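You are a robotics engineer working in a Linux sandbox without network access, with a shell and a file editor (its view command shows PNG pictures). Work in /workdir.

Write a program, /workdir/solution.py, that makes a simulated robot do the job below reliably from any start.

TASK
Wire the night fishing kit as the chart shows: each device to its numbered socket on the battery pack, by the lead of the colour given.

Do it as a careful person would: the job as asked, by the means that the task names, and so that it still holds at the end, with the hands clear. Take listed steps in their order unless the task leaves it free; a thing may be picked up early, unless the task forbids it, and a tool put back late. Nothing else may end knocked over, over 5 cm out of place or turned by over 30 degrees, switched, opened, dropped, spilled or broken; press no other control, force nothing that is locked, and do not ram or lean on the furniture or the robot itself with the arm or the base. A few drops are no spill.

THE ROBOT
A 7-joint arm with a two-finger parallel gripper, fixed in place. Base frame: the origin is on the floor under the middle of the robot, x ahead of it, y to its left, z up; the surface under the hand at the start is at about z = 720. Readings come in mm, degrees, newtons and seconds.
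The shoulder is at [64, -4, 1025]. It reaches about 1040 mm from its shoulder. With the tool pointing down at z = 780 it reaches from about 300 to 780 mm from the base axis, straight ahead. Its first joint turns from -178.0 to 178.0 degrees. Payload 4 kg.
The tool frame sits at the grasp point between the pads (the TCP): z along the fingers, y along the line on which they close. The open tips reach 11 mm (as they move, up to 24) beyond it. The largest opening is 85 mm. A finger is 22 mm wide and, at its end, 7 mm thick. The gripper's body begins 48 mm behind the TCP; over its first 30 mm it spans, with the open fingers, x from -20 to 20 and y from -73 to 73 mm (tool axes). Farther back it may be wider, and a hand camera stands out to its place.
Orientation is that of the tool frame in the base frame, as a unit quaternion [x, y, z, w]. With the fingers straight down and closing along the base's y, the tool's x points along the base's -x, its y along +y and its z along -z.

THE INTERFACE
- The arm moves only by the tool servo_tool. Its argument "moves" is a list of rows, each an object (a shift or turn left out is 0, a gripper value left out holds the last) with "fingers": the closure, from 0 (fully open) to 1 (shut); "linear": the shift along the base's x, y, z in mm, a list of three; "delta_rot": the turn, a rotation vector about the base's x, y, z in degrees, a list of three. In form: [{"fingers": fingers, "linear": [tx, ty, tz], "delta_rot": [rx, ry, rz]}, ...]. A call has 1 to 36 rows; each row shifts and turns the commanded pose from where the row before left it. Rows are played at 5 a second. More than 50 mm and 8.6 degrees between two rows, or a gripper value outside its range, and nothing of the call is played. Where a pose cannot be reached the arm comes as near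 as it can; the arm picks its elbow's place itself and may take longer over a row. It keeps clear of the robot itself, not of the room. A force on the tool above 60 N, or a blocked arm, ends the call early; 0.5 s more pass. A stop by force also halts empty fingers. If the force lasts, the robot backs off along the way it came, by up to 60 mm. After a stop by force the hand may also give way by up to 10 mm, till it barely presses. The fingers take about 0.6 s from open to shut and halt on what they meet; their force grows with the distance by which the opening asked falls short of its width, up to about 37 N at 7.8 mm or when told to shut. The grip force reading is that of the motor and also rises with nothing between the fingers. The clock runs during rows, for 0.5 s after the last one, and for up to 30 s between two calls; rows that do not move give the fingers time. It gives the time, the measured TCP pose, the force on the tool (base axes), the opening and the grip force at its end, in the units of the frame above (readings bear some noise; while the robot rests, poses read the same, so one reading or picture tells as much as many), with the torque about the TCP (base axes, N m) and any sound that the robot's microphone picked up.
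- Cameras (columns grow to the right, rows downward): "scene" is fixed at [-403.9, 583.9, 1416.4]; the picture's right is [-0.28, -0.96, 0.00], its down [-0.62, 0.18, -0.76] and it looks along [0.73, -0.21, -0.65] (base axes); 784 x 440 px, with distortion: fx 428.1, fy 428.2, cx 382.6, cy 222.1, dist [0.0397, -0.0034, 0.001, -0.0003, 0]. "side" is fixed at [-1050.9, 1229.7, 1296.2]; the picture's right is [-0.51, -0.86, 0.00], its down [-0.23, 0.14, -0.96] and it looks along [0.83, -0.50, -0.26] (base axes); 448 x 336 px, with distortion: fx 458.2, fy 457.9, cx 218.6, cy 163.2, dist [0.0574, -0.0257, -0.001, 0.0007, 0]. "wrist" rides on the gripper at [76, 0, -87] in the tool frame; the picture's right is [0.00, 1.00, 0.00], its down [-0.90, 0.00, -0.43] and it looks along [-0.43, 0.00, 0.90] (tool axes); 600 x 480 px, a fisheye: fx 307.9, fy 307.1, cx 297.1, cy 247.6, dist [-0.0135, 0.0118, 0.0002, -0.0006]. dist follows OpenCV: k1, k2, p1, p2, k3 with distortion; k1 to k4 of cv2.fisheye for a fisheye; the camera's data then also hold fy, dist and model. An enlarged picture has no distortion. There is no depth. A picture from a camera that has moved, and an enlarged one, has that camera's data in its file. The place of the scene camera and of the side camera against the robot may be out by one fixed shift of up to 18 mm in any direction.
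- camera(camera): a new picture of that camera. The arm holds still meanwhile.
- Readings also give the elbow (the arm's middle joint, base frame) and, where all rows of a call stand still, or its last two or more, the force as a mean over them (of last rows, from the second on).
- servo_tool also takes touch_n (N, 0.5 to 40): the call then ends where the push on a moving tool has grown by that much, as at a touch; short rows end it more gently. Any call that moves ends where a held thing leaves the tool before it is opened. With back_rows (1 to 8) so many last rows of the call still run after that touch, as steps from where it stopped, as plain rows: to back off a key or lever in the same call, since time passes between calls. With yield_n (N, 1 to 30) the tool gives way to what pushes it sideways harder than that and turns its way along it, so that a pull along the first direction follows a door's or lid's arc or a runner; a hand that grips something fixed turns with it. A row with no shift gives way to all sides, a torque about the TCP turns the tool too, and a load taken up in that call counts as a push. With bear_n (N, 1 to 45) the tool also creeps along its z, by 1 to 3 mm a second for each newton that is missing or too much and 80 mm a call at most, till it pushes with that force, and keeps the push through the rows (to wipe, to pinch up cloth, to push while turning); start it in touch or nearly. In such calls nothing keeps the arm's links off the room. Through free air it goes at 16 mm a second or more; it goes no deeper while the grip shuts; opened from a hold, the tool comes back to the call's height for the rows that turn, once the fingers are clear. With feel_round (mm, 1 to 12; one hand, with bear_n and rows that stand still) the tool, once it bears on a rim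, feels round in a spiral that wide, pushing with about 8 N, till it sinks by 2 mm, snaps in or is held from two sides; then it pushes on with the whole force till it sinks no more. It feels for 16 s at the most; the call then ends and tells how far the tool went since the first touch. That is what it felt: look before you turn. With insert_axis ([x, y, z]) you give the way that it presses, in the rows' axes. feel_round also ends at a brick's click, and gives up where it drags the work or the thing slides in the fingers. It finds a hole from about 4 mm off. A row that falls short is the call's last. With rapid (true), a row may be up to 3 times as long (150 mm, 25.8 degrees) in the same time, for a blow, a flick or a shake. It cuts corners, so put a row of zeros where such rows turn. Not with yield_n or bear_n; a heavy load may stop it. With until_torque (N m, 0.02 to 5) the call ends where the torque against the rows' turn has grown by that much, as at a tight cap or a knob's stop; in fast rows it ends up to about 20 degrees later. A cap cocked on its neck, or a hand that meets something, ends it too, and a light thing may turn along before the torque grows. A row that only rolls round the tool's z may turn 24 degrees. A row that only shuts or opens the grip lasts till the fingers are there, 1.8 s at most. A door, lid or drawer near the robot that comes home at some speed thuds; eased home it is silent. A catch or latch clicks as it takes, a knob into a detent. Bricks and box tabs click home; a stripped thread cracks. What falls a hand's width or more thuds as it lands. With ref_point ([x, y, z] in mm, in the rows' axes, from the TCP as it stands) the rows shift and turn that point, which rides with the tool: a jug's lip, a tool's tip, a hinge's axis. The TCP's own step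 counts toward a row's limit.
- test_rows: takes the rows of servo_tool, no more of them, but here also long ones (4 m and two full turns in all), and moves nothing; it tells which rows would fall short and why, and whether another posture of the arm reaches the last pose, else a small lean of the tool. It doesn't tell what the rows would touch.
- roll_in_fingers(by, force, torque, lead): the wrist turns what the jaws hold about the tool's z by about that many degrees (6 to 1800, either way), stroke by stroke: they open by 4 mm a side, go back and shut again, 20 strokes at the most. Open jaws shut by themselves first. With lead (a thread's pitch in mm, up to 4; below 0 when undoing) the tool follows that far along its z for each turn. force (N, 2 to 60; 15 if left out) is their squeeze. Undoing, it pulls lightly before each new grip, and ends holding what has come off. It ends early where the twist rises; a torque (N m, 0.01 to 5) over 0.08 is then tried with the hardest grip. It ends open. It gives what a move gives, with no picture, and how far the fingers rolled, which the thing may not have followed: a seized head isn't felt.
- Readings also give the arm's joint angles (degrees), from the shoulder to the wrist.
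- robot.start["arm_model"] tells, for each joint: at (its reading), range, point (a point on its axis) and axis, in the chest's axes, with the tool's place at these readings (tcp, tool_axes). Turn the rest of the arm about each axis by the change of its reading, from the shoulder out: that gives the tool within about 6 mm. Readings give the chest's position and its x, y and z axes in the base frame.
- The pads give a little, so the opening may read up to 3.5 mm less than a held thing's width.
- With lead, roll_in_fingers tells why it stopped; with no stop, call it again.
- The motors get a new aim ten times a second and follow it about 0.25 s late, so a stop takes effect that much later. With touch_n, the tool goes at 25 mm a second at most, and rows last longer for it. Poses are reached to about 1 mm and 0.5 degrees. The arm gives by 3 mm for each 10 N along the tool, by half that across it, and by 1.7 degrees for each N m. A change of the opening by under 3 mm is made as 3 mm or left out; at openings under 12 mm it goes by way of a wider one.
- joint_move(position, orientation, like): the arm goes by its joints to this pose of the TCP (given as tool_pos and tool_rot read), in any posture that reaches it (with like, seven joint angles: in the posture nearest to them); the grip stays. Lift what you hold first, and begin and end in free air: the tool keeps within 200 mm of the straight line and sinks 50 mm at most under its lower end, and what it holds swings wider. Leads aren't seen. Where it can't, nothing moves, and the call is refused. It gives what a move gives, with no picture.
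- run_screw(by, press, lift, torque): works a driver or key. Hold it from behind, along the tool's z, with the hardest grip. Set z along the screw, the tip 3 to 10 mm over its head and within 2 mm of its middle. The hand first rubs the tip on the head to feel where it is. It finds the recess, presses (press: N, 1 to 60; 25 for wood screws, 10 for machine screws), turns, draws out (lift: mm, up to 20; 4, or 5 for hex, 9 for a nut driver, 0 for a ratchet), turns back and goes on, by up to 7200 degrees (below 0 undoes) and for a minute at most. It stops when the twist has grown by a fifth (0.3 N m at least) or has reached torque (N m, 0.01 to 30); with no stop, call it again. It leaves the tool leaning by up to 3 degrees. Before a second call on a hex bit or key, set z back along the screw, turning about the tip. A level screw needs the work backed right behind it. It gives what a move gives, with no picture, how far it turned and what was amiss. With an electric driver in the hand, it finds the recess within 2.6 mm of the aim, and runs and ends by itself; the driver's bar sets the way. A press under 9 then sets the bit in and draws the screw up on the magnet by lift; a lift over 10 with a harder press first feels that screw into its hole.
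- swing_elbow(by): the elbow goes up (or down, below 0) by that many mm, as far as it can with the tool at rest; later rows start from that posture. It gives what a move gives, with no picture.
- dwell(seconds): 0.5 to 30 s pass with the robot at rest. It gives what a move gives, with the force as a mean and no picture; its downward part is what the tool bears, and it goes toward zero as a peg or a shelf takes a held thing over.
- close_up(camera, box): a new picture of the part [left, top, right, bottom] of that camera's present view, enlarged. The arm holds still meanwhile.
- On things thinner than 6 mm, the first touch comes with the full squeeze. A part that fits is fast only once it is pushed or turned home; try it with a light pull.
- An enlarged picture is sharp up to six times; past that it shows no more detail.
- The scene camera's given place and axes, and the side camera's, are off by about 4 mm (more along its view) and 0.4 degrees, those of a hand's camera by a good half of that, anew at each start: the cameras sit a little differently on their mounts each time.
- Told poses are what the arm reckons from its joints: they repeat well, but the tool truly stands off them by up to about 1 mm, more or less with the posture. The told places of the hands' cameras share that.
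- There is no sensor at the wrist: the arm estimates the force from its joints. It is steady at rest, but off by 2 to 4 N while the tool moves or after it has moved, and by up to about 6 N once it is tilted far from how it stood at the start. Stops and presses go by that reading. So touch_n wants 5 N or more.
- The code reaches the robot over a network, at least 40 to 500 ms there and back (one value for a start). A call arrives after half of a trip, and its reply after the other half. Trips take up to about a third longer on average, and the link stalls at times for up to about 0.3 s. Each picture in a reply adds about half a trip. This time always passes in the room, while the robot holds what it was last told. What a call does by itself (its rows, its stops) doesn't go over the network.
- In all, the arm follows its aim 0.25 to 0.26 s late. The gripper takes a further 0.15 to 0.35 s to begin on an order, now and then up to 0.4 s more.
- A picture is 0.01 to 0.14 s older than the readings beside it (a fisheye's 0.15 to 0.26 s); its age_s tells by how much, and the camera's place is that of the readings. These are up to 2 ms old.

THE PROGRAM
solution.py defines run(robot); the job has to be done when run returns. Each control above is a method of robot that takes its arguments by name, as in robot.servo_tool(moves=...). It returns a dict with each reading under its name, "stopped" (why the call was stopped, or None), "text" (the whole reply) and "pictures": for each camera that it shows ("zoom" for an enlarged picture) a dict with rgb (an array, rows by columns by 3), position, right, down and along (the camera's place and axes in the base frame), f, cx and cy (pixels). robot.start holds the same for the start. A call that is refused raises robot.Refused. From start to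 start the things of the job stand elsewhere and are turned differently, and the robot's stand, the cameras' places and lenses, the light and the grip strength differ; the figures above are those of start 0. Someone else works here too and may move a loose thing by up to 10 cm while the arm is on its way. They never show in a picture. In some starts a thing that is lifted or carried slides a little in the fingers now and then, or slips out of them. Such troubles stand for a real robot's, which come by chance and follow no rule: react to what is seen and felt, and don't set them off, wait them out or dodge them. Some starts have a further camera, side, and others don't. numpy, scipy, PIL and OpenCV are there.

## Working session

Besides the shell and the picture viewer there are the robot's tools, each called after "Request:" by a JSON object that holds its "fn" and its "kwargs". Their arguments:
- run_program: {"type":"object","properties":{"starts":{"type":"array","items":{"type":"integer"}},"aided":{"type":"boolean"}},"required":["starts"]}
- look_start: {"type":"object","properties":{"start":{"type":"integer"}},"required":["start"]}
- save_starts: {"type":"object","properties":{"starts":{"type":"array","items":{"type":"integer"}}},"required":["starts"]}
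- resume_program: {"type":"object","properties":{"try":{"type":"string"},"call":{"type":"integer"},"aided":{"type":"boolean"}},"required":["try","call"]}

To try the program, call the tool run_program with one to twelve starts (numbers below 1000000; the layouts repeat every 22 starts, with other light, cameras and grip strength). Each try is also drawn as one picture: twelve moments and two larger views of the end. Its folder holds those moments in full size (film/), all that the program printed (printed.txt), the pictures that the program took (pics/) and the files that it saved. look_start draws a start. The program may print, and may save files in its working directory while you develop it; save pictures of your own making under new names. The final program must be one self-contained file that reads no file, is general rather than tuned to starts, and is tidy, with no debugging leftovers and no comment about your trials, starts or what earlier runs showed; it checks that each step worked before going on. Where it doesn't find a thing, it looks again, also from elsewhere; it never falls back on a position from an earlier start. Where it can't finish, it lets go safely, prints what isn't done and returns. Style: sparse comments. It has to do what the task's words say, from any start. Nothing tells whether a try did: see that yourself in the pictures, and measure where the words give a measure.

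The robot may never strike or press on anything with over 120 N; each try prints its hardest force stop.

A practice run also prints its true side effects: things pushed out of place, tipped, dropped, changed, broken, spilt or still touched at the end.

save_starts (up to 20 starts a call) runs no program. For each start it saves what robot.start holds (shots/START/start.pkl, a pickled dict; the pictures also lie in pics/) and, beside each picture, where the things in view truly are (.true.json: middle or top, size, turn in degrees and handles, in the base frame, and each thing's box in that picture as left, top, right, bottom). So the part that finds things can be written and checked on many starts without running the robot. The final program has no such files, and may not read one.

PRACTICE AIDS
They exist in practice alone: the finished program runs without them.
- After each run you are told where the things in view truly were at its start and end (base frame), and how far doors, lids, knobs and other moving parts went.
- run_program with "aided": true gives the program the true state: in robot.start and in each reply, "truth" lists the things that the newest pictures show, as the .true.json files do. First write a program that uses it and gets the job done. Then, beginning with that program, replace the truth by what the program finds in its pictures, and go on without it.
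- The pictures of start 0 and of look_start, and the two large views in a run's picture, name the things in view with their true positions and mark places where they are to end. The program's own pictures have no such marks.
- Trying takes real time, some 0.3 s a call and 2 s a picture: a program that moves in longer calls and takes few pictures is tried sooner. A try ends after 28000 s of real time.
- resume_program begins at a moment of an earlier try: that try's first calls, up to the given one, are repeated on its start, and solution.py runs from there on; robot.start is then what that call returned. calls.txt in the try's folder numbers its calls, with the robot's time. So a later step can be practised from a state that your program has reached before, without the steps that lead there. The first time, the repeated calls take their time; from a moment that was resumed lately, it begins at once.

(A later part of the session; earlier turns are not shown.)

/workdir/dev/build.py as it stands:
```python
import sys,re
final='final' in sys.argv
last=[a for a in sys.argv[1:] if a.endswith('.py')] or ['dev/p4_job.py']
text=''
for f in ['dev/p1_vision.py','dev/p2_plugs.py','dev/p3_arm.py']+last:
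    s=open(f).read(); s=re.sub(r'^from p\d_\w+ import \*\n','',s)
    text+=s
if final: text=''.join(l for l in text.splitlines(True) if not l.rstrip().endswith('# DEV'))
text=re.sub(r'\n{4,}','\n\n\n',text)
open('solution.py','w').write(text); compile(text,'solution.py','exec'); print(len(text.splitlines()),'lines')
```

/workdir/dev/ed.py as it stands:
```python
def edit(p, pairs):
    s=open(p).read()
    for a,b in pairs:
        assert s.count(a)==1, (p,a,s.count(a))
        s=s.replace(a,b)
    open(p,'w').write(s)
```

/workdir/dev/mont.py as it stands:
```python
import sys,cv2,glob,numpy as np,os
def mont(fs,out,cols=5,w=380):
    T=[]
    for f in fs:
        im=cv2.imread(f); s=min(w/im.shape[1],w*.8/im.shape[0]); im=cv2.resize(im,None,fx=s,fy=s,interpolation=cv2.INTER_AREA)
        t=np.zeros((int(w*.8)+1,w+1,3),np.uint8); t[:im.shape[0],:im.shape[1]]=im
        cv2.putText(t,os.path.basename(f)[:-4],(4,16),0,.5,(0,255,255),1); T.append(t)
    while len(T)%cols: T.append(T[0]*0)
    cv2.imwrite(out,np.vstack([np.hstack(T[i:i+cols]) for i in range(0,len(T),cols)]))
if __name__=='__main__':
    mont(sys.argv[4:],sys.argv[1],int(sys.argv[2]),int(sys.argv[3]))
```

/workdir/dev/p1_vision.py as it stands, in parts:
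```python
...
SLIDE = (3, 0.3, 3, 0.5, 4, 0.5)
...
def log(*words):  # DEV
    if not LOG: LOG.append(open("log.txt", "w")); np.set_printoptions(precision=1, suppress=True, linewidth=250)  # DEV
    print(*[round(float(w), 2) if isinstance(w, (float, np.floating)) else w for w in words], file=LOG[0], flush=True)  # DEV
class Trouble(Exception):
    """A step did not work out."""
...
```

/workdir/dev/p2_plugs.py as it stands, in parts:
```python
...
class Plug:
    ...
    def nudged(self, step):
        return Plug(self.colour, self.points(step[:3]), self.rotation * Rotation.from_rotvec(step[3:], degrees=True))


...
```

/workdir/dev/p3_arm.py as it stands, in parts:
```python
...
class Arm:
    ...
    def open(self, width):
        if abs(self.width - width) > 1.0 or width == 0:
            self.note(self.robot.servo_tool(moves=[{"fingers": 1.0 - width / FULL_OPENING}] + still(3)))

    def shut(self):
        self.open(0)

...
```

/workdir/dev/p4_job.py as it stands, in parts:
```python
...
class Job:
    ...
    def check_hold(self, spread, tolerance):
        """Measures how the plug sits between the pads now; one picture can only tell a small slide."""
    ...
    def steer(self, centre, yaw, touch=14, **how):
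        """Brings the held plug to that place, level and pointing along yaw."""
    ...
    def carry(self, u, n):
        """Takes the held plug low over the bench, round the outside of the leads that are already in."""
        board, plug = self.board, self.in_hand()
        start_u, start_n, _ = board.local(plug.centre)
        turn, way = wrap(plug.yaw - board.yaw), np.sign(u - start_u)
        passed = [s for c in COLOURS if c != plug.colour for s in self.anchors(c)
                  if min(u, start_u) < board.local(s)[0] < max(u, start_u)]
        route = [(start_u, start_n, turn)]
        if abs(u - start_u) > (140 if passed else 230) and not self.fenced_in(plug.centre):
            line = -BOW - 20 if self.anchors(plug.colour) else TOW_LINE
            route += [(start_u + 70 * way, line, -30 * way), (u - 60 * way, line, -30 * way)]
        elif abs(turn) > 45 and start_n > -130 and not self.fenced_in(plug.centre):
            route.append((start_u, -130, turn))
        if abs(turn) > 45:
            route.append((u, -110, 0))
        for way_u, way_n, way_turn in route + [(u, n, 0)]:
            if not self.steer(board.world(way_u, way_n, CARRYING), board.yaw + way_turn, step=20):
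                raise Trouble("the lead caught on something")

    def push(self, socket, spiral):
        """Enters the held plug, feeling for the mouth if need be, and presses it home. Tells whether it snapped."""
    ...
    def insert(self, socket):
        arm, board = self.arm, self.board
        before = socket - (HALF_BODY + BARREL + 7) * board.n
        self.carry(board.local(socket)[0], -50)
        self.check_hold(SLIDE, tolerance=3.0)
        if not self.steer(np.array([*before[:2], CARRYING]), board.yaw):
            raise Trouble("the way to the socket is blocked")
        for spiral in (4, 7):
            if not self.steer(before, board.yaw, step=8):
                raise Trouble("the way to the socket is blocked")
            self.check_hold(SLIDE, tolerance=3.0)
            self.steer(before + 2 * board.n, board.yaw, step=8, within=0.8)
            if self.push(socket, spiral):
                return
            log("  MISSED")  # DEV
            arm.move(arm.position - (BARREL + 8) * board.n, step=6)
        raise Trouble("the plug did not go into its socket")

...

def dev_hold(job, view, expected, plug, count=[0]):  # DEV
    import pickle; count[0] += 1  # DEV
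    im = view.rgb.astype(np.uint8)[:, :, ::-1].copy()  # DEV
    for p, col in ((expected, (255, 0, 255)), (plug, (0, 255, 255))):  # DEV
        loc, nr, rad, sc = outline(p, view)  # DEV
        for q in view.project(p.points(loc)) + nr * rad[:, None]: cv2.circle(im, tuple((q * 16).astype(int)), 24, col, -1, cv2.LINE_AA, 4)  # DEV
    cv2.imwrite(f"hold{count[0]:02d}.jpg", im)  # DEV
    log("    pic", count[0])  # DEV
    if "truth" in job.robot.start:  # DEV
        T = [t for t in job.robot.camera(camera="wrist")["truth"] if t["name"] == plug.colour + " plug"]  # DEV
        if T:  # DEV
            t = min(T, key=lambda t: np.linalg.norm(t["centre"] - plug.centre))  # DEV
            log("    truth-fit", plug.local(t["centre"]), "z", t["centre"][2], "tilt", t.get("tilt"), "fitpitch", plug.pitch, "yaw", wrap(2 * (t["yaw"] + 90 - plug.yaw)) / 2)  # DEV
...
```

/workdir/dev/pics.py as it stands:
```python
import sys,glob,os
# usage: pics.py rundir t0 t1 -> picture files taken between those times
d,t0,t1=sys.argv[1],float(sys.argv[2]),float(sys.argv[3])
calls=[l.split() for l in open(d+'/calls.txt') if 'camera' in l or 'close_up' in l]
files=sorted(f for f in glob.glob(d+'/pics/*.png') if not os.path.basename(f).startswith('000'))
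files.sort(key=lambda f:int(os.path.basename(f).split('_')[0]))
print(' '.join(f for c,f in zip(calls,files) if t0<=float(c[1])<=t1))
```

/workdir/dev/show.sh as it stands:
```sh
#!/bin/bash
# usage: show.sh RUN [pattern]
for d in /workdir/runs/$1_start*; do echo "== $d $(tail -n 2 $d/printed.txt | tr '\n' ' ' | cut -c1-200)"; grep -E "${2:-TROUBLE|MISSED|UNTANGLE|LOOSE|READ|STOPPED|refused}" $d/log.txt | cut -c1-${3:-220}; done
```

View /workdir/v/m.png

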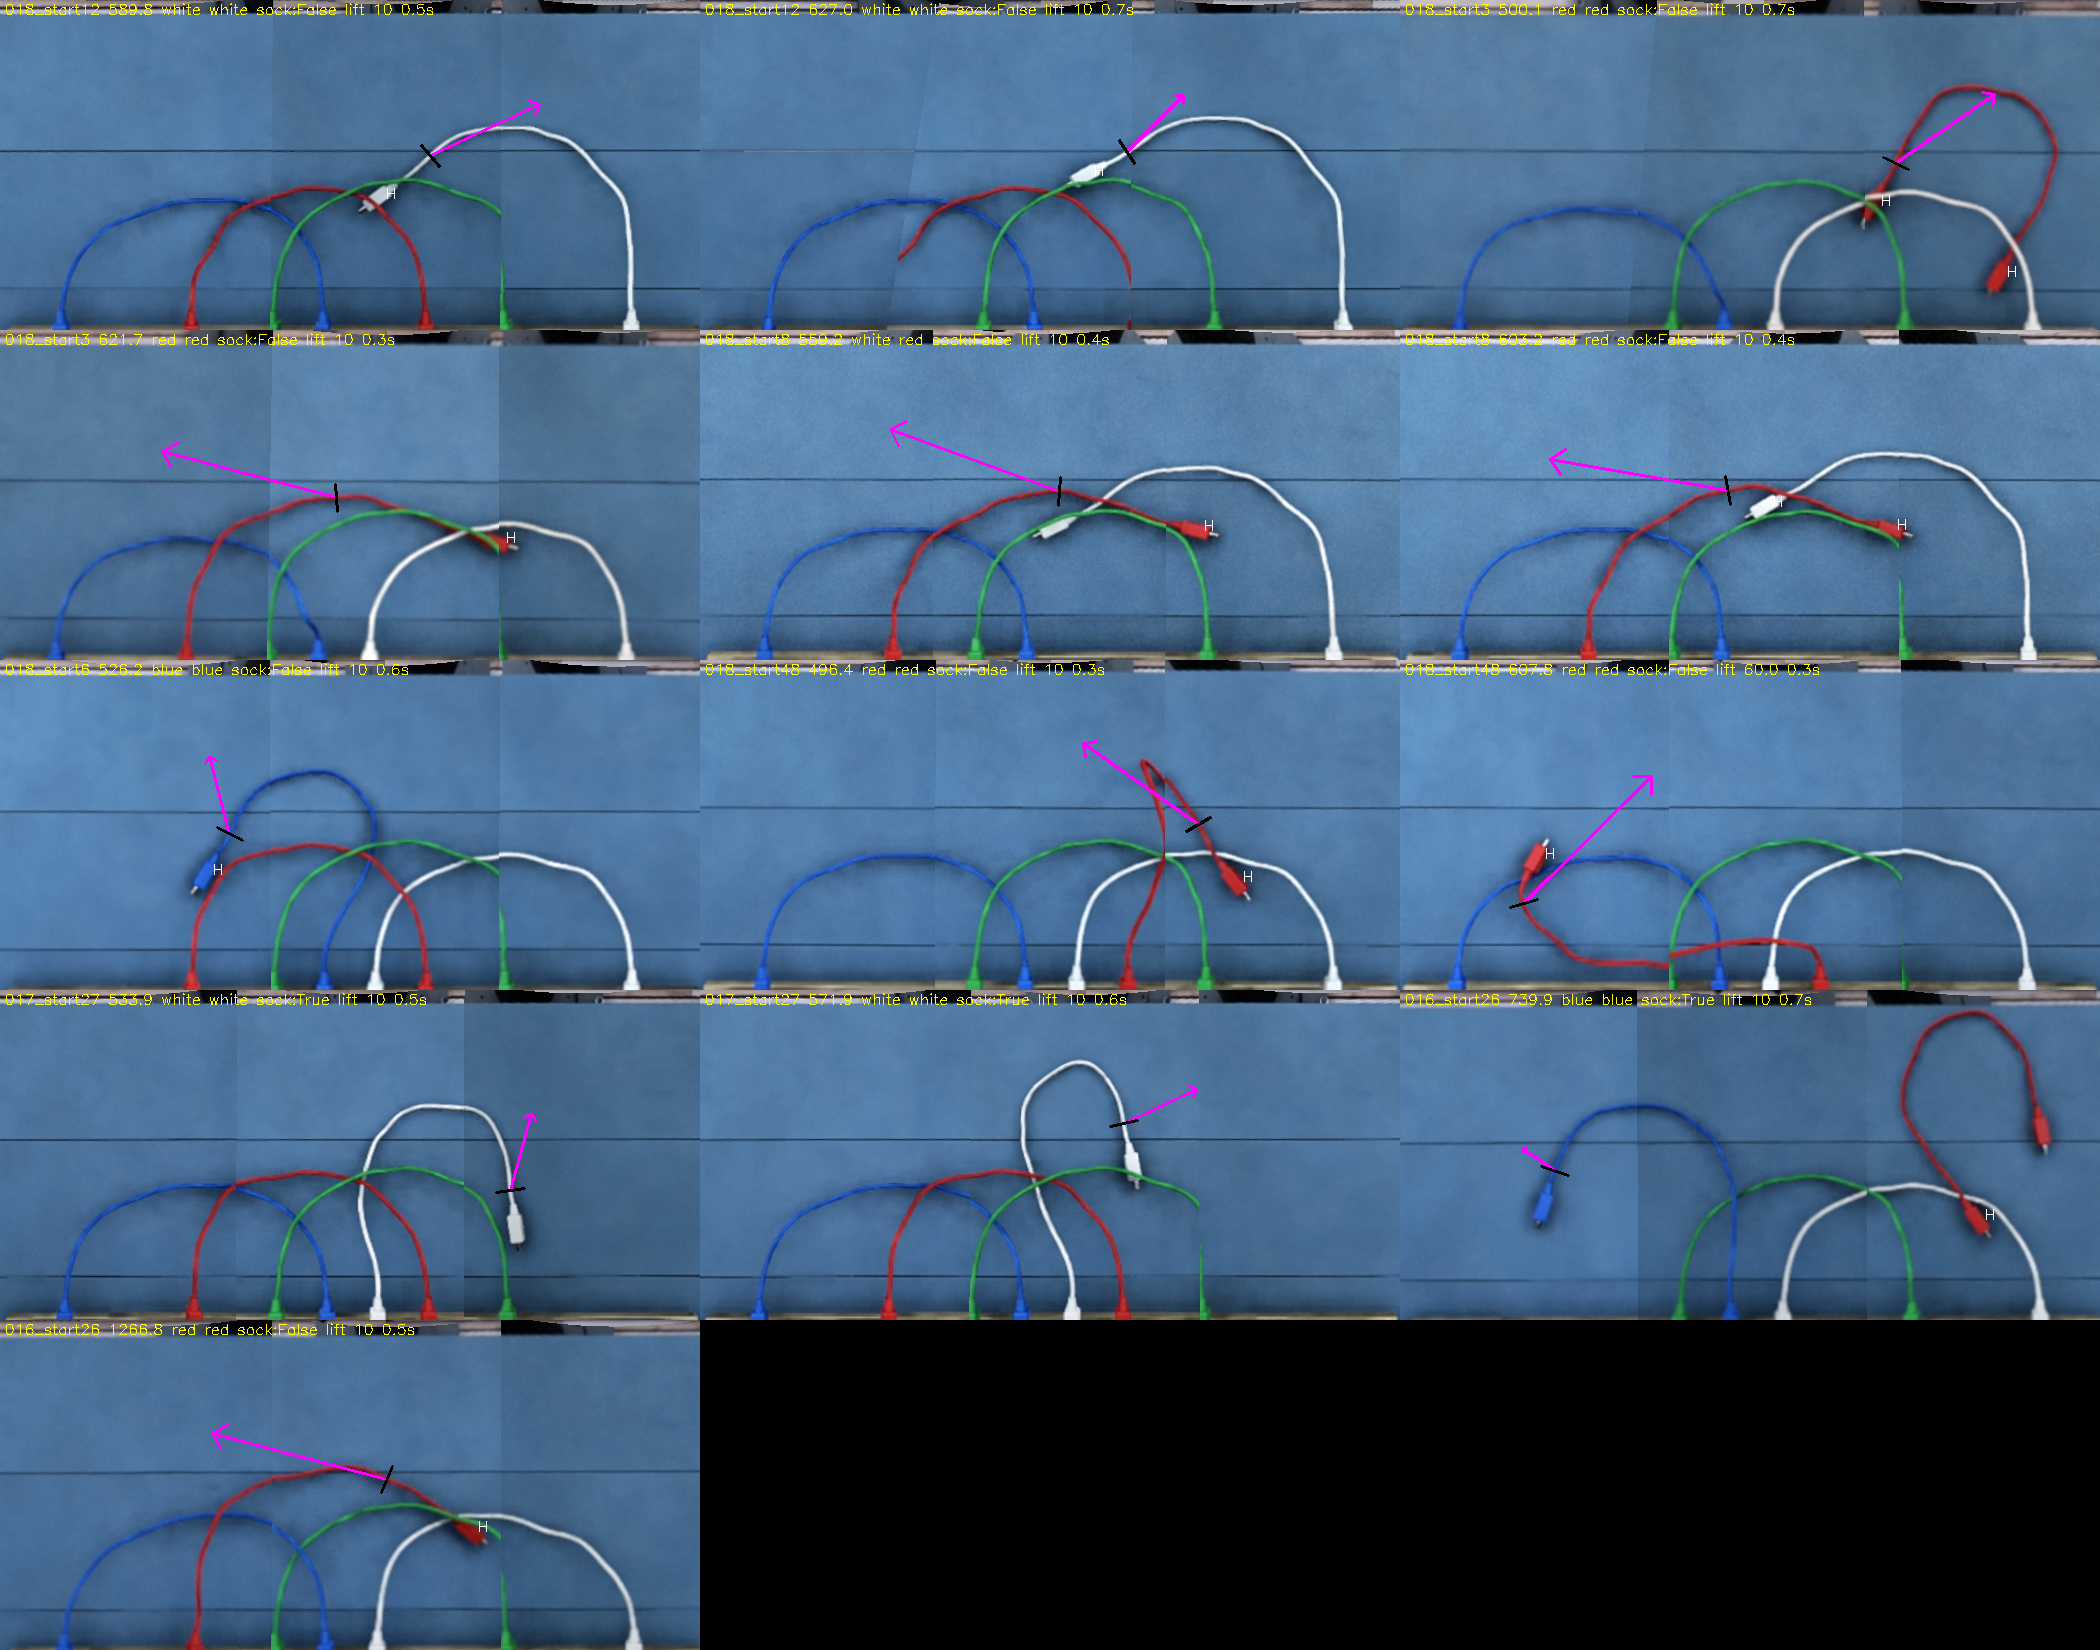

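Request:
{"fn": "run_program", "kwargs": {"starts": [48,31,14,15,17,19,20,21]}}

```text
start 48: the program ran to its end; ended at 664 s after 339 calls; force stops 0; side effects: none; picture: runs/020_start48/film.png
truly, at the start (base frame, mm): blue lead middle [199.0, 405.0, 723.0]; blue plug middle [240.0, 528.0, 726.0], turned -52.0 degrees; blue plug middle [328.0, 414.0, 726.0], turned -52.0 degrees; red lead middle [355.0, 123.0, 723.0]; red plug middle [403.0, 243.0, 727.0], turned -54.0 degrees; red plug middle [484.0, 124.0, 726.0], turned -56.0 degrees; green lead middle [82.0, 586.0, 723.0]; green plug middle [129.0, 706.0, 726.0], turned -55.0 degrees; green plug middle [211.0, 588.0, 726.0], turned -55.0 degrees; white lead middle [362.0, 268.0, 723.0]; white plug middle [393.0, 393.0, 726.0], turned -48.0 degrees; white plug middle [490.0, 287.0, 726.0], turned -48.0 degrees
truly, at the end (base frame, mm): blue lead middle [238.0, 496.0, 747.0]; blue plug middle [209.0, 648.0, 770.0], turned -45.0 degrees; blue plug middle [391.0, 465.0, 770.0], turned -46.0 degrees; red lead middle [305.0, 419.0, 749.0]; red plug middle [288.0, 568.0, 770.0], turned -44.0 degrees; red plug middle [454.0, 403.0, 770.0], turned -45.0 degrees; green lead middle [376.0, 349.0, 746.0]; green plug middle [360.0, 496.0, 770.0], turned -45.0 degrees; green plug middle [524.0, 333.0, 770.0], turned -45.0 degrees; white lead middle [446.0, 284.0, 743.0]; white plug middle [423.0, 433.0, 770.0], turned -42.0 degrees; white plug middle [600.0, 256.0, 770.0], turned -49.0 degrees; wiring chart middle [613.0, 652.0, 853.0], turned -46.0 degrees
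All four leads are plugged in as the chart shows.
t 664.3 {'red': 1, 'green': 0, 'blue': 0, 'white': 0}

start 31: the program ran to its end; ended at 710 s after 373 calls; force stops 0; side effects: none; picture: runs/020_start31/film.png
truly, at the start (base frame, mm): blue lead middle [393.0, 98.0, 723.0]; blue plug middle [501.0, 170.0, 726.0], turned -90.0 degrees; blue plug middle [501.0, 26.0, 726.0], turned -90.0 degrees; red lead middle [391.0, -327.0, 723.0]; red plug middle [446.0, -210.0, 726.0], turned -59.0 degrees; red plug middle [520.0, -333.0, 726.0], turned -59.0 degrees; green lead middle [347.0, 360.0, 723.0]; green plug middle [470.0, 398.0, 726.0], turned -107.0 degrees; green plug middle [428.0, 260.0, 726.0], turned -107.0 degrees; white lead middle [350.0, 17.0, 724.0]; white plug middle [452.0, 97.0, 726.0], turned -86.0 degrees; white plug middle [461.0, -47.0, 726.0], turned -86.0 degrees
truly, at the end (base frame, mm): blue lead middle [469.0, 182.0, 745.0]; blue plug middle [556.0, 310.0, 770.0], turned -90.0 degrees; blue plug middle [556.0, 52.0, 770.0], turned -90.0 degrees; red lead middle [462.0, 79.0, 748.0]; red plug middle [556.0, 198.0, 770.0], turned -89.0 degrees; red plug middle [556.0, -36.0, 770.0], turned -90.0 degrees; green lead middle [463.0, -16.0, 744.0]; green plug middle [556.0, 96.0, 770.0], turned -90.0 degrees; green plug middle [556.0, -135.0, 770.0], turned -92.0 degrees; white lead middle [467.0, -118.0, 747.0]; white plug middle [556.0, 8.0, 770.0], turned -90.0 degrees; white plug middle [556.0, -245.0, 770.0], turned -90.0 degrees
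All four leads are plugged in as the chart shows.
t 710.1 {'red': 2, 'green': 1, 'blue': 0, 'white': 0}

start 14: the program ran to its end; ended at 638 s after 323 calls; force stops 0; side effects: none; picture: runs/020_start14/film.png
truly, at the start (base frame, mm): blue lead middle [346.0, 207.0, 723.0]; blue plug middle [459.0, 270.0, 726.0], turned -95.0 degrees; blue plug middle [446.0, 126.0, 726.0], turned -95.0 degrees; red lead middle [379.0, -197.0, 723.0]; red plug middle [486.0, -125.0, 726.0], turned -90.0 degrees; red plug middle [486.0, -269.0, 726.0], turned -90.0 degrees; green lead middle [436.0, 529.0, 723.0]; green plug middle [558.0, 572.0, 726.0], turned -105.0 degrees; green plug middle [522.0, 433.0, 726.0], turned -105.0 degrees; white lead middle [395.0, 47.0, 723.0]; white plug middle [514.0, 97.0, 726.0], turned -101.0 degrees; white plug middle [486.0, -44.0, 726.0], turned -101.0 degrees
truly, at the end (base frame, mm): blue lead middle [469.0, 281.0, 746.0]; blue plug middle [556.0, 409.0, 770.0], turned -89.0 degrees; blue plug middle [556.0, 152.0, 770.0], turned -90.0 degrees; red lead middle [464.0, 181.0, 746.0]; red plug middle [556.0, 298.0, 770.0], turned -90.0 degrees; red plug middle [556.0, 64.0, 770.0], turned -90.0 degrees; green lead middle [462.0, 81.0, 747.0]; green plug middle [556.0, 196.0, 770.0], turned -90.0 degrees; green plug middle [556.0, -35.0, 770.0], turned -90.0 degrees; white lead middle [468.0, -18.0, 746.0]; white plug middle [556.0, 108.0, 770.0], turned -90.0 degrees; white plug middle [556.0, -145.0, 770.0], turned -90.0 degrees; scrap tray middle [680.0, 590.0, 732.0], turned -90.0 degrees; rusty gear middle [370.0, 720.0, 729.0], turned -90.0 degrees; brass gear middle [680.0, 720.0, 729.0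], turned -90.0 degrees
All four leads are plugged in as the chart shows.
t 638.0 {'red': 0, 'green': 0, 'blue': 0, 'white': 0}

start 15: the program ran to its end; ended at 713 s after 344 calls; force stops 0; side effects: none; picture: runs/020_start15/film.png
truly, at the start (base frame, mm): blue lead middle [115.0, 453.0, 723.0]; blue plug middle [165.0, 572.0, 726.0], turned -57.0 degrees; blue plug middle [244.0, 451.0, 726.0], turned -57.0 degrees; red lead middle [332.0, 187.0, 723.0]; red plug middle [333.0, 322.0, 727.0], turned -31.0 degrees; red plug middle [458.0, 225.0, 726.0], turned -40.0 degrees; green lead middle [-27.0, 581.0, 723.0]; green plug middle [-4.0, 708.0, 726.0], turned -45.0 degrees; green plug middle [99.0, 607.0, 726.0], turned -45.0 degrees; white lead middle [283.0, 343.0, 723.0]; white plug middle [370.0, 437.0, 726.0], turned -77.0 degrees; white plug middle [404.0, 297.0, 726.0], turned -75.0 degrees
truly, at the end (base frame, mm): blue lead middle [167.0, 565.0, 748.0]; blue plug middle [138.0, 718.0, 770.0], turned -45.0 degrees; blue plug middle [320.0, 535.0, 770.0], turned -45.0 degrees; red lead middle [234.0, 491.0, 748.0]; red plug middle [217.0, 639.0, 770.0], turned -45.0 degrees; red plug middle [383.0, 474.0, 770.0], turned -45.0 degrees; green lead middle [305.0, 420.0, 748.0]; green plug middle [289.0, 567.0, 771.0], turned -45.0 degrees; green plug middle [452.0, 403.0, 770.0], turned -46.0 degrees; white lead middle [382.0, 350.0, 744.0]; white plug middle [352.0, 504.0, 770.0], turned -42.0 degrees; white plug middle [531.0, 326.0, 770.0], turned -45.0 degrees
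All four leads are plugged in as the chart shows.
t 712.7 {'red': 1, 'green': 0, 'blue': 0, 'white': 0}

start 17: the program ran to its end; ended at 699 s after 346 calls; force stops 0; side effects: none; picture: runs/020_start17/film.png
truly, at the start (base frame, mm): blue lead middle [314.0, 358.0, 723.0]; blue plug middle [289.0, 484.0, 726.0], turned -23.0 degrees; blue plug middle [422.0, 428.0, 726.0], turned -23.0 degrees; red lead middle [507.0, 155.0, 723.0]; red plug middle [482.0, 282.0, 726.0], turned -23.0 degrees; red plug middle [615.0, 227.0, 726.0], turned -23.0 degrees; green lead middle [99.0, 585.0, 723.0]; green plug middle [189.0, 678.0, 726.0], turned -78.0 degrees; green plug middle [219.0, 537.0, 726.0], turned -78.0 degrees; white lead middle [384.0, 298.0, 724.0]; white plug middle [342.0, 420.0, 726.0], turned -14.0 degrees; white plug middle [481.0, 383.0, 726.0], turned -15.0 degrees
truly, at the end (base frame, mm): blue lead middle [240.0, 562.0, 748.0]; blue plug middle [209.0, 717.0, 770.0], turned -42.0 degrees; blue plug middle [391.0, 536.0, 770.0], turned -45.0 degrees; red lead middle [307.0, 491.0, 744.0]; red plug middle [288.0, 639.0, 770.0], turned -44.0 degrees; red plug middle [454.0, 474.0, 770.0], turned -45.0 degrees; green lead middle [376.0, 420.0, 747.0]; green plug middle [360.0, 567.0, 770.0], turned -45.0 degrees; green plug middle [524.0, 404.0, 770.0], turned -45.0 degrees; white lead middle [450.0, 354.0, 745.0]; white plug middle [423.0, 505.0, 770.0], turned -45.0 degrees; white plug middle [601.0, 326.0, 770.0], turned -45.0 degrees; scrap tray middle [170.0, 933.0, 732.0], turned -45.0 degrees; rusty gear middle [-142.0, 806.0, 729.0], turned -45.0 degrees; brass gear middle [78.0, 1025.0, 729.0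], turned -45.0 degrees
All four leads are plugged in as the chart shows.
t 698.9 {'red': 0, 'green': 3, 'blue': 0, 'white': 0}

start 19: the program ran to its end; ended at 728 s after 361 calls; force stops 0; side effects: none; picture: runs/020_start19/film.png
truly, at the start (base frame, mm): blue lead middle [371.0, 149.0, 724.0]; blue plug middle [427.0, 263.0, 727.0], turned -63.0 degrees; blue plug middle [503.0, 137.0, 726.0], turned -63.0 degrees; red lead middle [405.0, -264.0, 723.0]; red plug middle [518.0, -204.0, 726.0], turned -96.0 degrees; red plug middle [504.0, -347.0, 726.0], turned -96.0 degrees; green lead middle [398.0, 276.0, 723.0]; green plug middle [512.0, 336.0, 726.0], turned -96.0 degrees; green plug middle [497.0, 193.0, 726.0], turned -96.0 degrees; white lead middle [338.0, -15.0, 723.0]; white plug middle [438.0, 60.0, 726.0], turned -86.0 degrees; white plug middle [451.0, -65.0, 726.0], turned -83.0 degrees
truly, at the end (base frame, mm): blue lead middle [472.0, 234.0, 748.0]; blue plug middle [556.0, 360.0, 770.0], turned -90.0 degrees; blue plug middle [556.0, 102.0, 770.0], turned -90.0 degrees; red lead middle [465.0, 124.0, 750.0]; red plug middle [556.0, 248.0, 770.0], turned -90.0 degrees; red plug middle [556.0, 14.0, 770.0], turned -91.0 degrees; green lead middle [466.0, 52.0, 748.0]; green plug middle [555.0, 147.0, 770.0], turned -92.0 degrees; green plug middle [555.0, -84.0, 770.0], turned -94.0 degrees; white lead middle [469.0, -67.0, 743.0]; white plug middle [556.0, 58.0, 770.0], turned -90.0 degrees; white plug middle [556.0, -195.0, 770.0], turned -90.0 degrees
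All four leads are plugged in as the chart shows.
t 728.1 {'red': 0, 'green': 0, 'blue': 1, 'white': 2}

start 20: the program ran to its end; ended at 652 s after 327 calls; force stops 0; side effects: none; picture: runs/020_start20/film.png
truly, at the start (base frame, mm): blue lead middle [414.0, 73.0, 723.0]; blue plug middle [520.0, 145.0, 726.0], turned -90.0 degrees; blue plug middle [521.0, 1.0, 726.0], turned -90.0 degrees; red lead middle [409.0, -136.0, 724.0]; red plug middle [513.0, -59.0, 726.0], turned -87.0 degrees; red plug middle [519.0, -202.0, 726.0], turned -87.0 degrees; green lead middle [386.0, 361.0, 723.0]; green plug middle [487.0, 442.0, 726.0], turned -85.0 degrees; green plug middle [499.0, 298.0, 726.0], turned -85.0 degrees; white lead middle [391.0, -36.0, 724.0]; white plug middle [497.0, 37.0, 726.0], turned -89.0 degrees; white plug middle [498.0, -107.0, 726.0], turned -89.0 degrees; wiring chart middle [848.0, 43.0, 853.0], turned -91.0 degrees
truly, at the end (base frame, mm): blue lead middle [468.0, 231.0, 750.0]; blue plug middle [556.0, 360.0, 770.0], turned -90.0 degrees; blue plug middle [555.0, 102.0, 771.0], turned -90.0 degrees; red lead middle [462.0, 130.0, 750.0]; red plug middle [556.0, 247.0, 770.0], turned -89.0 degrees; red plug middle [556.0, 14.0, 770.0], turned -90.0 degrees; green lead middle [465.0, 35.0, 741.0]; green plug middle [555.0, 146.0, 769.0], turned -90.0 degrees; green plug middle [555.0, -84.0, 770.0], turned -92.0 degrees; white lead middle [469.0, -68.0, 744.0]; white plug middle [556.0, 58.0, 770.0], turned -90.0 degrees; white plug middle [555.0, -195.0, 771.0], turned -90.0 degrees; wiring chart middle [848.0, 43.0, 853.0], turned -91.0 degrees
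All four leads are plugged in as the chart shows.
t 652.2 {'red': 0, 'green': 0, 'blue': 0, 'white': 0}

start 21: the program ran to its end; ended at 713 s after 336 calls; force stops 0; side effects: none; picture: runs/020_start21/film.png
truly, at the start (base frame, mm): blue lead middle [186.0, 462.0, 723.0]; blue plug middle [236.0, 581.0, 726.0], turned -57.0 degrees; blue plug middle [315.0, 461.0, 726.0], turned -57.0 degrees; red lead middle [508.0, 141.0, 723.0]; red plug middle [476.0, 266.0, 726.0], turned -20.0 degrees; red plug middle [612.0, 218.0, 726.0], turned -20.0 degrees; green lead middle [51.0, 641.0, 723.0]; green plug middle [92.0, 763.0, 726.0], turned -52.0 degrees; green plug middle [179.0, 649.0, 726.0], turned -52.0 degrees; white lead middle [372.0, 334.0, 723.0]; white plug middle [406.0, 458.0, 726.0], turned -49.0 degrees; white plug middle [500.0, 349.0, 726.0], turned -49.0 degrees
truly, at the end (base frame, mm): blue lead middle [239.0, 565.0, 747.0]; blue plug middle [209.0, 718.0, 771.0], turned -44.0 degrees; blue plug middle [391.0, 536.0, 770.0], turned -45.0 degrees; red lead middle [304.0, 492.0, 746.0]; red plug middle [288.0, 639.0, 769.0], turned -44.0 degrees; red plug middle [454.0, 474.0, 770.0], turned -45.0 degrees; green lead middle [376.0, 420.0, 746.0]; green plug middle [360.0, 567.0, 770.0], turned -45.0 degrees; green plug middle [524.0, 404.0, 770.0], turned -45.0 degrees; white lead middle [450.0, 353.0, 747.0]; white plug middle [423.0, 505.0, 770.0], turned -45.0 degrees; white plug middle [601.0, 326.0, 770.0], turned -45.0 degrees; scrap tray middle [170.0, 933.0, 732.0], turned -45.0 degrees; brass gear middle [78.0, 1025.0, 729.0], turned -45.0 degrees; rusty gear middle [-141.0, 806.0, 729.0],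 turned -45.0 degrees
All four leads are plugged in as the chart shows.
t 712.6 {'red': 0, 'green': 0, 'blue': 1, 'white': 0}
```

```bash
cd /workdir; bash dev/show.sh 020 'TROUBLE|MISSED|UNTANGLE|LOOSE|READ|STOPPED|CAUGHT|FELL' 150; grep -c MOVE runs/020*/log.txt
```

```text
== /workdir/runs/020_start14 All four leads are plugged in as the chart shows. t 638.0 {'red': 0, 'green': 0, 'blue': 0, 'white': 0} 
  MISSED
== /workdir/runs/020_start15 All four leads are plugged in as the chart shows. t 712.7 {'red': 1, 'green': 0, 'blue': 0, 'white': 0} 
  MISSED
UNTANGLE red [ 176.2 -110.2  726.5] grip [ 177.  -158.2  744.6] -5.22 -> [ 275.5 -226.8  744.6] 10
== /workdir/runs/020_start17 All four leads are plugged in as the chart shows. t 698.9 {'red': 0, 'green': 3, 'blue': 0, 'white': 0} 
TROUBLE the plug is hemmed in
TROUBLE the green lead cannot be got hold of
UNTANGLE green [-134.1 -127.3  726.5] grip [ -13.4 -166.5  744.6] 81.43 -> [ 149.6 -242.8  744.6] 10
== /workdir/runs/020_start19 All four leads are plugged in as the chart shows. t 728.1 {'red': 0, 'green': 0, 'blue': 1, 'white': 2} 
TROUBLE the plug is hemmed in
UNTANGLE blue [-58.  -71.5 726.5] grip [ -53.5 -149.   744.6] 1.4 -> [-192.1 -228.9  744.6] 10
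UNTANGLE white [ 151.5 -105.5  726.5] grip [ 131.1 -137.5  744.6] -28.18 -> [ 165.2 -231.5  744.6] 10
== /workdir/runs/020_start20 All four leads are plugged in as the chart shows. t 652.2 {'red': 0, 'green': 0, 'blue': 0, 'white': 0} 
  MISSED
== /workdir/runs/020_start21 All four leads are plugged in as the chart shows. t 712.6 {'red': 0, 'green': 0, 'blue': 1, 'white': 0} 
UNTANGLE blue [-159.3  -87.7  726.5] grip [-149.7 -124.5  744.6] 10.97 -> [-240.3 -166.9  744.6] 10
  FELL SHORT [-1.1 -1.3 -2. ] 0.26 [52.1, 63.7, -44.7, 76.6, -132.4, -59.0, -49.5] []
== /workdir/runs/020_start31 All four leads are plugged in as the chart shows. t 710.1 {'red': 2, 'green': 1, 'blue': 0, 'white': 0} 
TROUBLE the plug is hemmed in
TROUBLE the plug has shifted in the fingers
UNTANGLE red [ 120.  -143.1  726.5] grip [   7.2 -168.3  744.6] -59.66 -> [-143.1 -223.3  744.6] 10
== /workdir/runs/020_start48 All four leads are plugged in as the chart shows. t 664.3 {'red': 1, 'green': 0, 'blue': 0, 'white': 0} 
UNTANGLE red [230.2 -99.3 726.5] grip [ 182.6 -161.1  744.6] -35.02 -> [  19.6 -237.5  744.6] 10
runs/020_start14/log.txt:8
runs/020_start15/log.txt:8
runs/020_start17/log.txt:9
runs/020_start19/log.txt:9
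runs/020_start20/log.txt:8
runs/020_start21/log.txt:8
runs/020_start31/log.txt:10
runs/020_start48/log.txt:8
```

```bash
cd /workdir; for s in 48 19 20 17; do grep seated runs/020_start$s/log.txt | tail -8 | awk '{printf "%s %s %s %s| ", $2,$3,$4,$5}'; echo; done; grep -v "pic\|seated" runs/020_start31/log.txt | grep -B8 -A3 "shifted" | cut -c1-200; grep -h "  hold" runs/020*/log.txt runs/018*/log.txt | tr -d '[]' | awk '{d=sqrt($2*$2+$3*$3+$4*$4); if (d>1.8 || $6>2.5 || $6<-2.5 || $8<0.5) print}'
```

```text
[ 1.4 0.2 -0.| [-0.1 0.1 0. ]| [ 0.1 0.2 -0.| [1.4 0.4 0. ]| [-0.2 -1. 0. ]| [ 0.3 -0.3 -0.| [ 0.1 -0. 0.| [-0.8 1.1 0. ]| 
[ 0.9 0.1 -0.| [ 0.4 -0.1 0.| [ 0.2 0.6 -0.| [ 0.8 -0.5 0.| [-0. -0.2 0. ]| [ 0.3 -0. 0.| [-1. 0.7 -0. ]| [-0.2 0.3 0. ]| 
[ 0.5 -0.1 -0.| [ 0. -0.1 0.| [-0.3 -0.1 -0. ]| [ 1.3 -0.2 0.| [0.4 0.5 0. ]| [ 1. -0.1 0.| [-0.3 1.3 0. ]| [-0.3 -0.2 0. ]| 
[0.2 0.4 0. ]| [0.9 0.3 0. ]| [1. 0.4 0. ]| [ 0.2 -0.4 0.| [1. 0.3 0. ]| [0.6 0.5 0. ]| [0.8 0.1 0. ]| [-0. -0.2 -0. ]| 
  PUSH ['touch_n'] [ 1.4  0.8 -0.1] tilt 6.54 [-0.3, 1.8, 1.1] ['t: 464.7', 'heard: snap', 'stopped in row 16: the force on the tool changed b']
SURVEY t 478.3 {'g': '-X', 'b': 'XX', 'w': 'XX', 'r': '-X'} ['g(-100,-178,77,q0.89)', 'r(122,-178,-73,q0.50)']
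MOVE green [-100.2 -178.4  726.5] -> [-63.5   0.  770.8]
  seen [-103.1 -177.9  728.2] yaw 74.89 pitch -3.68 q 0.86
  grip [-7.2 -0.  24. ] tilt 10.0 w 25 cost 40 True
  down [-0.1  0.4  0.2] [0.5, 2.0, 0.2]
  shut 14.1 24.5 [-2.8, 1.2, 8.0]
  hold [3.3 0.  0.5] pitch 1.18 q 0.19
TROUBLE the plug has shifted in the fingers
SURVEY t 520.8 {'g': '-X', 'b': 'XX', 'w': 'XX', 'r': '-X'} ['g(-109,-180,83,q0.93)', 'r(122,-176,-71,q0.70)']
MOVE green [-108.6 -179.6  726.5] -> [-63.5   0.  770.8]
  seen [-111.  -178.2  727.2] yaw 81.34 pitch -4.22 q 1.0
  hold  0.7 -0.   0.1 pitch 0.17 q 0.45
  hold 3.3 0.  0.5 pitch 1.18 q 0.19
  hold 2.3 0.  0.3 pitch 0.48 q 0.92
```

```bash
cd /workdir; grep -B6 "shifted" runs/020_start31/log.txt | grep pic; n=$(grep -B3 "shifted" runs/020_start31/log.txt | grep pic | tail -1 | awk '{print $2}'); R=runs/020_start31; python3 dev/mont.py v/m.png 3 560 $R/hold$((n-1)).jpg $R/hold$n.jpg $(python3 dev/pics.py $R 475 479 | awk '{print $2}') $(python3 dev/pics.py runs/020_start17 0 1000 | tr ' ' '\n' | head -0); grep -v "pic\|seated" runs/020_start17/log.txt | grep -B4 -A3 "cannot" | cut -c1-160
```

```text
    pic 25
    pic 26
  hold [ 0.2 -0.  -0.1] pitch -0.04 q 0.99
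  PUSH ['touch_n'] [-3.9 -0.1 -0.5] tilt 10.61 [1.2, 2.0, -0.1] ['t: 534.8', 'stopped in row 12: the force on the tool changed b']
  PUSH ['touch_n'] [ 2.6  0.3 -1.5] tilt 10.31 [0.3, -0.1, -2.5] ['t: 538.4', 'heard: snap', 'stopped in row 15: the force on the tool changed b']
SURVEY t 553.5 {'g': '-X', 'b': 'XX', 'w': 'XX', 'r': 'XX'} ['g(-133,-127,83,q0.69)']
TROUBLE the green lead cannot be got hold of
SURVEY t 565.1 {'g': '-X', 'b': 'XX', 'w': 'XX', 'r': 'XX'} ['g(-134,-127,79,q0.66)']
UNTANGLE green [-134.1 -127.3  726.5] grip [ -13.4 -166.5  744.6] 81.43 -> [ 149.6 -242.8  744.6] 10
  down [1.  0.1 0.1] [0.1, -0.5, 0.0]
```

View /workdir/v/m.png

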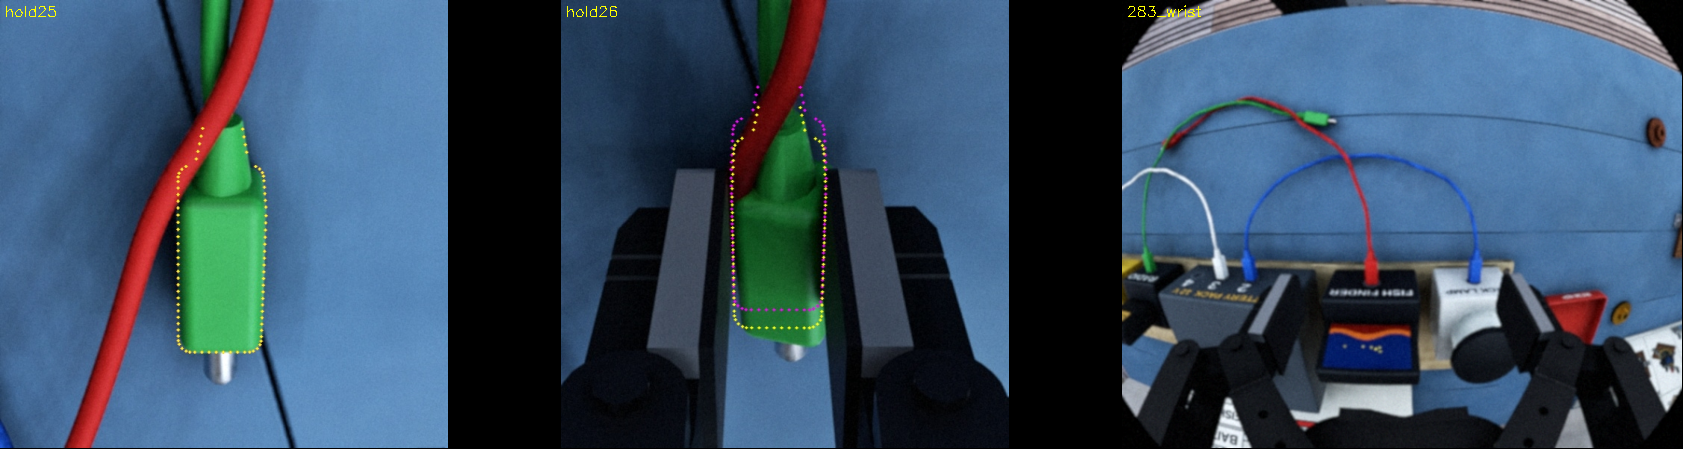

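```bash
cd /workdir; grep -l "no longer where\|slipped out" runs/0[12]*/log.txt; cat > /tmp/e6.py <<'EOF'
import sys,re; sys.path.insert(0,'dev')
from ed import edit
edit('dev/p4_job.py',[
("""                raise Trouble("the lead caught on something")
""","""                raise Trouble("the lead caught on something")
            dev_fault(self, "carry", 0.1)  # DEV
"""),
("""            self.check_hold(SLIDE, tolerance=3.0)
            self.steer(before + 2""","""            dev_fault(self, "socket", 0.22)  # DEV
            self.check_hold(SLIDE, tolerance=3.0)
            self.steer(before + 2"""),
("def dev_hold(job,","""FAULTS = 1  # DEV
def dev_fault(job, where, chance, state=[]):  # DEV
    if not state: state += [np.random.default_rng(int(abs(job.robot.start["tool_pos"][0]) * 10 + job.robot.start["pictures"]["wrist"]["rgb"].sum() % 1000)), 0]  # DEV
    rng = state[0]  # DEV
    if not FAULTS or rng.random() > chance or state[1] >= 5: return  # DEV
    state[1] += 1  # DEV
    if rng.random() < 0.7:  # DEV
        log("FAULT drop", where); job.arm.open(30); job.arm.shut()  # DEV
    else:  # DEV
        step = rng.normal(size=6) * [3, 0, 2.5, 0, 7, 0]; log("FAULT slide", where, step); job.held = job.held.nudged(step)  # DEV
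def dev_hold(job,""")])
EOF
python3 /tmp/e6.py; python3 dev/build.py
```

```text
1376 lines
```

Request:
{"fn": "run_program", "kwargs": {"starts": [14,20,5,16]}}

```text
start 14: the program ran to its end; ended at 943 s after 485 calls; force stops 0; side effects: none; picture: runs/021_start14/film.png
truly, at the start (base frame, mm): blue lead middle [346.0, 207.0, 723.0]; blue plug middle [459.0, 270.0, 726.0], turned -95.0 degrees; blue plug middle [446.0, 126.0, 726.0], turned -95.0 degrees; red lead middle [379.0, -197.0, 723.0]; red plug middle [486.0, -125.0, 726.0], turned -90.0 degrees; red plug middle [486.0, -269.0, 726.0], turned -90.0 degrees; green lead middle [436.0, 529.0, 723.0]; green plug middle [558.0, 572.0, 726.0], turned -105.0 degrees; green plug middle [522.0, 433.0, 726.0], turned -105.0 degrees; white lead middle [395.0, 47.0, 723.0]; white plug middle [514.0, 97.0, 726.0], turned -101.0 degrees; white plug middle [486.0, -44.0, 726.0], turned -101.0 degrees
truly, at the end (base frame, mm): blue lead middle [467.0, 281.0, 751.0]; blue plug middle [556.0, 410.0, 770.0], turned -90.0 degrees; blue plug middle [556.0, 152.0, 770.0], turned -90.0 degrees; red lead middle [463.0, 184.0, 747.0]; red plug middle [556.0, 298.0, 770.0], turned -90.0 degrees; red plug middle [555.0, 64.0, 770.0], turned -90.0 degrees; green lead middle [462.0, 81.0, 747.0]; green plug middle [556.0, 196.0, 770.0], turned -90.0 degrees; green plug middle [556.0, -35.0, 770.0], turned -90.0 degrees; white lead middle [467.0, -19.0, 747.0]; white plug middle [556.0, 108.0, 770.0], turned -90.0 degrees; white plug middle [556.0, -145.0, 770.0], turned -90.0 degrees; scrap tray middle [680.0, 590.0, 732.0], turned -90.0 degrees; rusty gear middle [370.0, 720.0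, 729.0], turned -90.0 degrees; brass gear middle [680.0, 720.0, 729.0], turned -90.0 degrees
All four leads are plugged in as the chart shows.
t 943.1 {'red': 1, 'green': 0, 'blue': 3, 'white': 2}

start 20: the program ran to its end; ended at 680 s after 347 calls; force stops 0; side effects: none; picture: runs/021_start20/film.png
truly, at the start (base frame, mm): blue lead middle [414.0, 73.0, 723.0]; blue plug middle [520.0, 145.0, 726.0], turned -90.0 degrees; blue plug middle [521.0, 1.0, 726.0], turned -90.0 degrees; red lead middle [409.0, -136.0, 724.0]; red plug middle [513.0, -59.0, 726.0], turned -87.0 degrees; red plug middle [519.0, -202.0, 726.0], turned -87.0 degrees; green lead middle [386.0, 361.0, 723.0]; green plug middle [487.0, 442.0, 726.0], turned -85.0 degrees; green plug middle [499.0, 298.0, 726.0], turned -85.0 degrees; white lead middle [391.0, -36.0, 724.0]; white plug middle [497.0, 37.0, 726.0], turned -89.0 degrees; white plug middle [498.0, -107.0, 726.0], turned -89.0 degrees; wiring chart middle [848.0, 43.0, 853.0], turned -91.0 degrees
truly, at the end (base frame, mm): blue lead middle [466.0, 231.0, 753.0]; blue plug middle [556.0, 359.0, 770.0], turned -89.0 degrees; blue plug middle [556.0, 102.0, 770.0], turned -90.0 degrees; red lead middle [462.0, 130.0, 750.0]; red plug middle [555.0, 247.0, 770.0], turned -89.0 degrees; red plug middle [556.0, 14.0, 770.0], turned -90.0 degrees; green lead middle [463.0, 31.0, 743.0]; green plug middle [556.0, 145.0, 770.0], turned -89.0 degrees; green plug middle [555.0, -85.0, 769.0], turned -90.0 degrees; white lead middle [469.0, -68.0, 744.0]; white plug middle [556.0, 58.0, 770.0], turned -90.0 degrees; white plug middle [555.0, -195.0, 770.0], turned -90.0 degrees; wiring chart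 middle [848.0, 43.0, 853.0], turned -91.0 degrees
All four leads are plugged in as the chart shows.
t 679.8 {'red': 0, 'green': 1, 'blue': 0, 'white': 0}

start 5: the program ran to its end; ended at 1024 s after 490 calls; force stops 0; side effects: none; picture: runs/021_start5/film.png
truly, at the start (base frame, mm): blue lead middle [304.0, 386.0, 724.0]; blue plug middle [313.0, 517.0, 726.0], turned -37.0 degrees; blue plug middle [425.0, 426.0, 726.0], turned -38.0 degrees; red lead middle [439.0, 209.0, 723.0]; red plug middle [536.0, 293.0, 726.0], turned -87.0 degrees; red plug middle [554.0, 148.0, 726.0], turned -83.0 degrees; green lead middle [49.0, 575.0, 723.0]; green plug middle [78.0, 700.0, 726.0], turned -47.0 degrees; green plug middle [176.0, 595.0, 726.0], turned -47.0 degrees; white lead middle [340.0, 317.0, 723.0]; white plug middle [361.0, 443.0, 726.0], turned -39.0 degrees; white plug middle [467.0, 348.0, 726.0], turned -48.0 degrees
truly, at the end (base frame, mm): blue lead middle [239.0, 567.0, 743.0]; blue plug middle [209.0, 718.0, 770.0], turned -45.0 degrees; blue plug middle [391.0, 536.0, 769.0], turned -46.0 degrees; red lead middle [300.0, 506.0, 747.0]; red plug middle [288.0, 639.0, 770.0], turned -69.0 degrees; red plug middle [454.0, 474.0, 770.0], turned -45.0 degrees; green lead middle [377.0, 420.0, 744.0]; green plug middle [360.0, 567.0, 770.0], turned -45.0 degrees; green plug middle [524.0, 404.0, 770.0], turned -45.0 degrees; white lead middle [444.0, 359.0, 744.0]; white plug middle [422.0, 505.0, 770.0], turned -45.0 degrees; white plug middle [601.0, 326.0, 770.0], turned -48.0 degrees
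All four leads are plugged in as the chart shows.
t 1024.0 {'red': 3, 'green': 1, 'blue': 1, 'white': 2}

start 16: the program ran to its end; ended at 943 s after 462 calls; force stops 0; side effects: none; picture: runs/021_start16/film.png
truly, at the start (base frame, mm): blue lead middle [373.0, 151.0, 723.0]; blue plug middle [480.0, 222.0, 726.0], turned -90.0 degrees; blue plug middle [480.0, 78.0, 726.0], turned -90.0 degrees; red lead middle [334.0, -87.0, 723.0]; red plug middle [452.0, -34.0, 726.0], turned -100.0 degrees; red plug middle [427.0, -176.0, 726.0], turned -100.0 degrees; green lead middle [320.0, 306.0, 723.0]; green plug middle [443.0, 347.0, 726.0], turned -105.0 degrees; green plug middle [404.0, 208.0, 727.0], turned -106.0 degrees; white lead middle [397.0, 126.0, 724.0]; white plug middle [516.0, 178.0, 726.0], turned -101.0 degrees; white plug middle [490.0, 36.0, 726.0], turned -101.0 degrees
truly, at the end (base frame, mm): blue lead middle [470.0, 230.0, 745.0]; blue plug middle [556.0, 360.0, 770.0], turned -90.0 degrees; blue plug middle [556.0, 102.0, 770.0], turned -90.0 degrees; red lead middle [465.0, 131.0, 743.0]; red plug middle [556.0, 248.0, 770.0], turned -90.0 degrees; red plug middle [556.0, 14.0, 770.0], turned -90.0 degrees; green lead middle [463.0, 30.0, 744.0]; green plug middle [556.0, 146.0, 770.0], turned -90.0 degrees; green plug middle [556.0, -85.0, 770.0], turned -90.0 degrees; white lead middle [467.0, -68.0, 744.0]; white plug middle [556.0, 58.0, 770.0], turned -90.0 degrees; white plug middle [556.0, -195.0, 770.0], turned -90.0 degrees; scrap tray middle [680.0, 540.0, 732.0], turned -90.0 degrees; brass gear middle [680.0, 670.0, 729.0], turned -90.0 degrees; rusty gear middle [370.0, 670.0, 729.0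], turned -90.0 degrees; wiring chart middle [848.0, 113.0, 853.0], turned -89.0 degrees
All four leads are plugged in as the chart shows.
t 942.5 {'red': 2, 'green': 1, 'blue': 1, 'white': 1}
```

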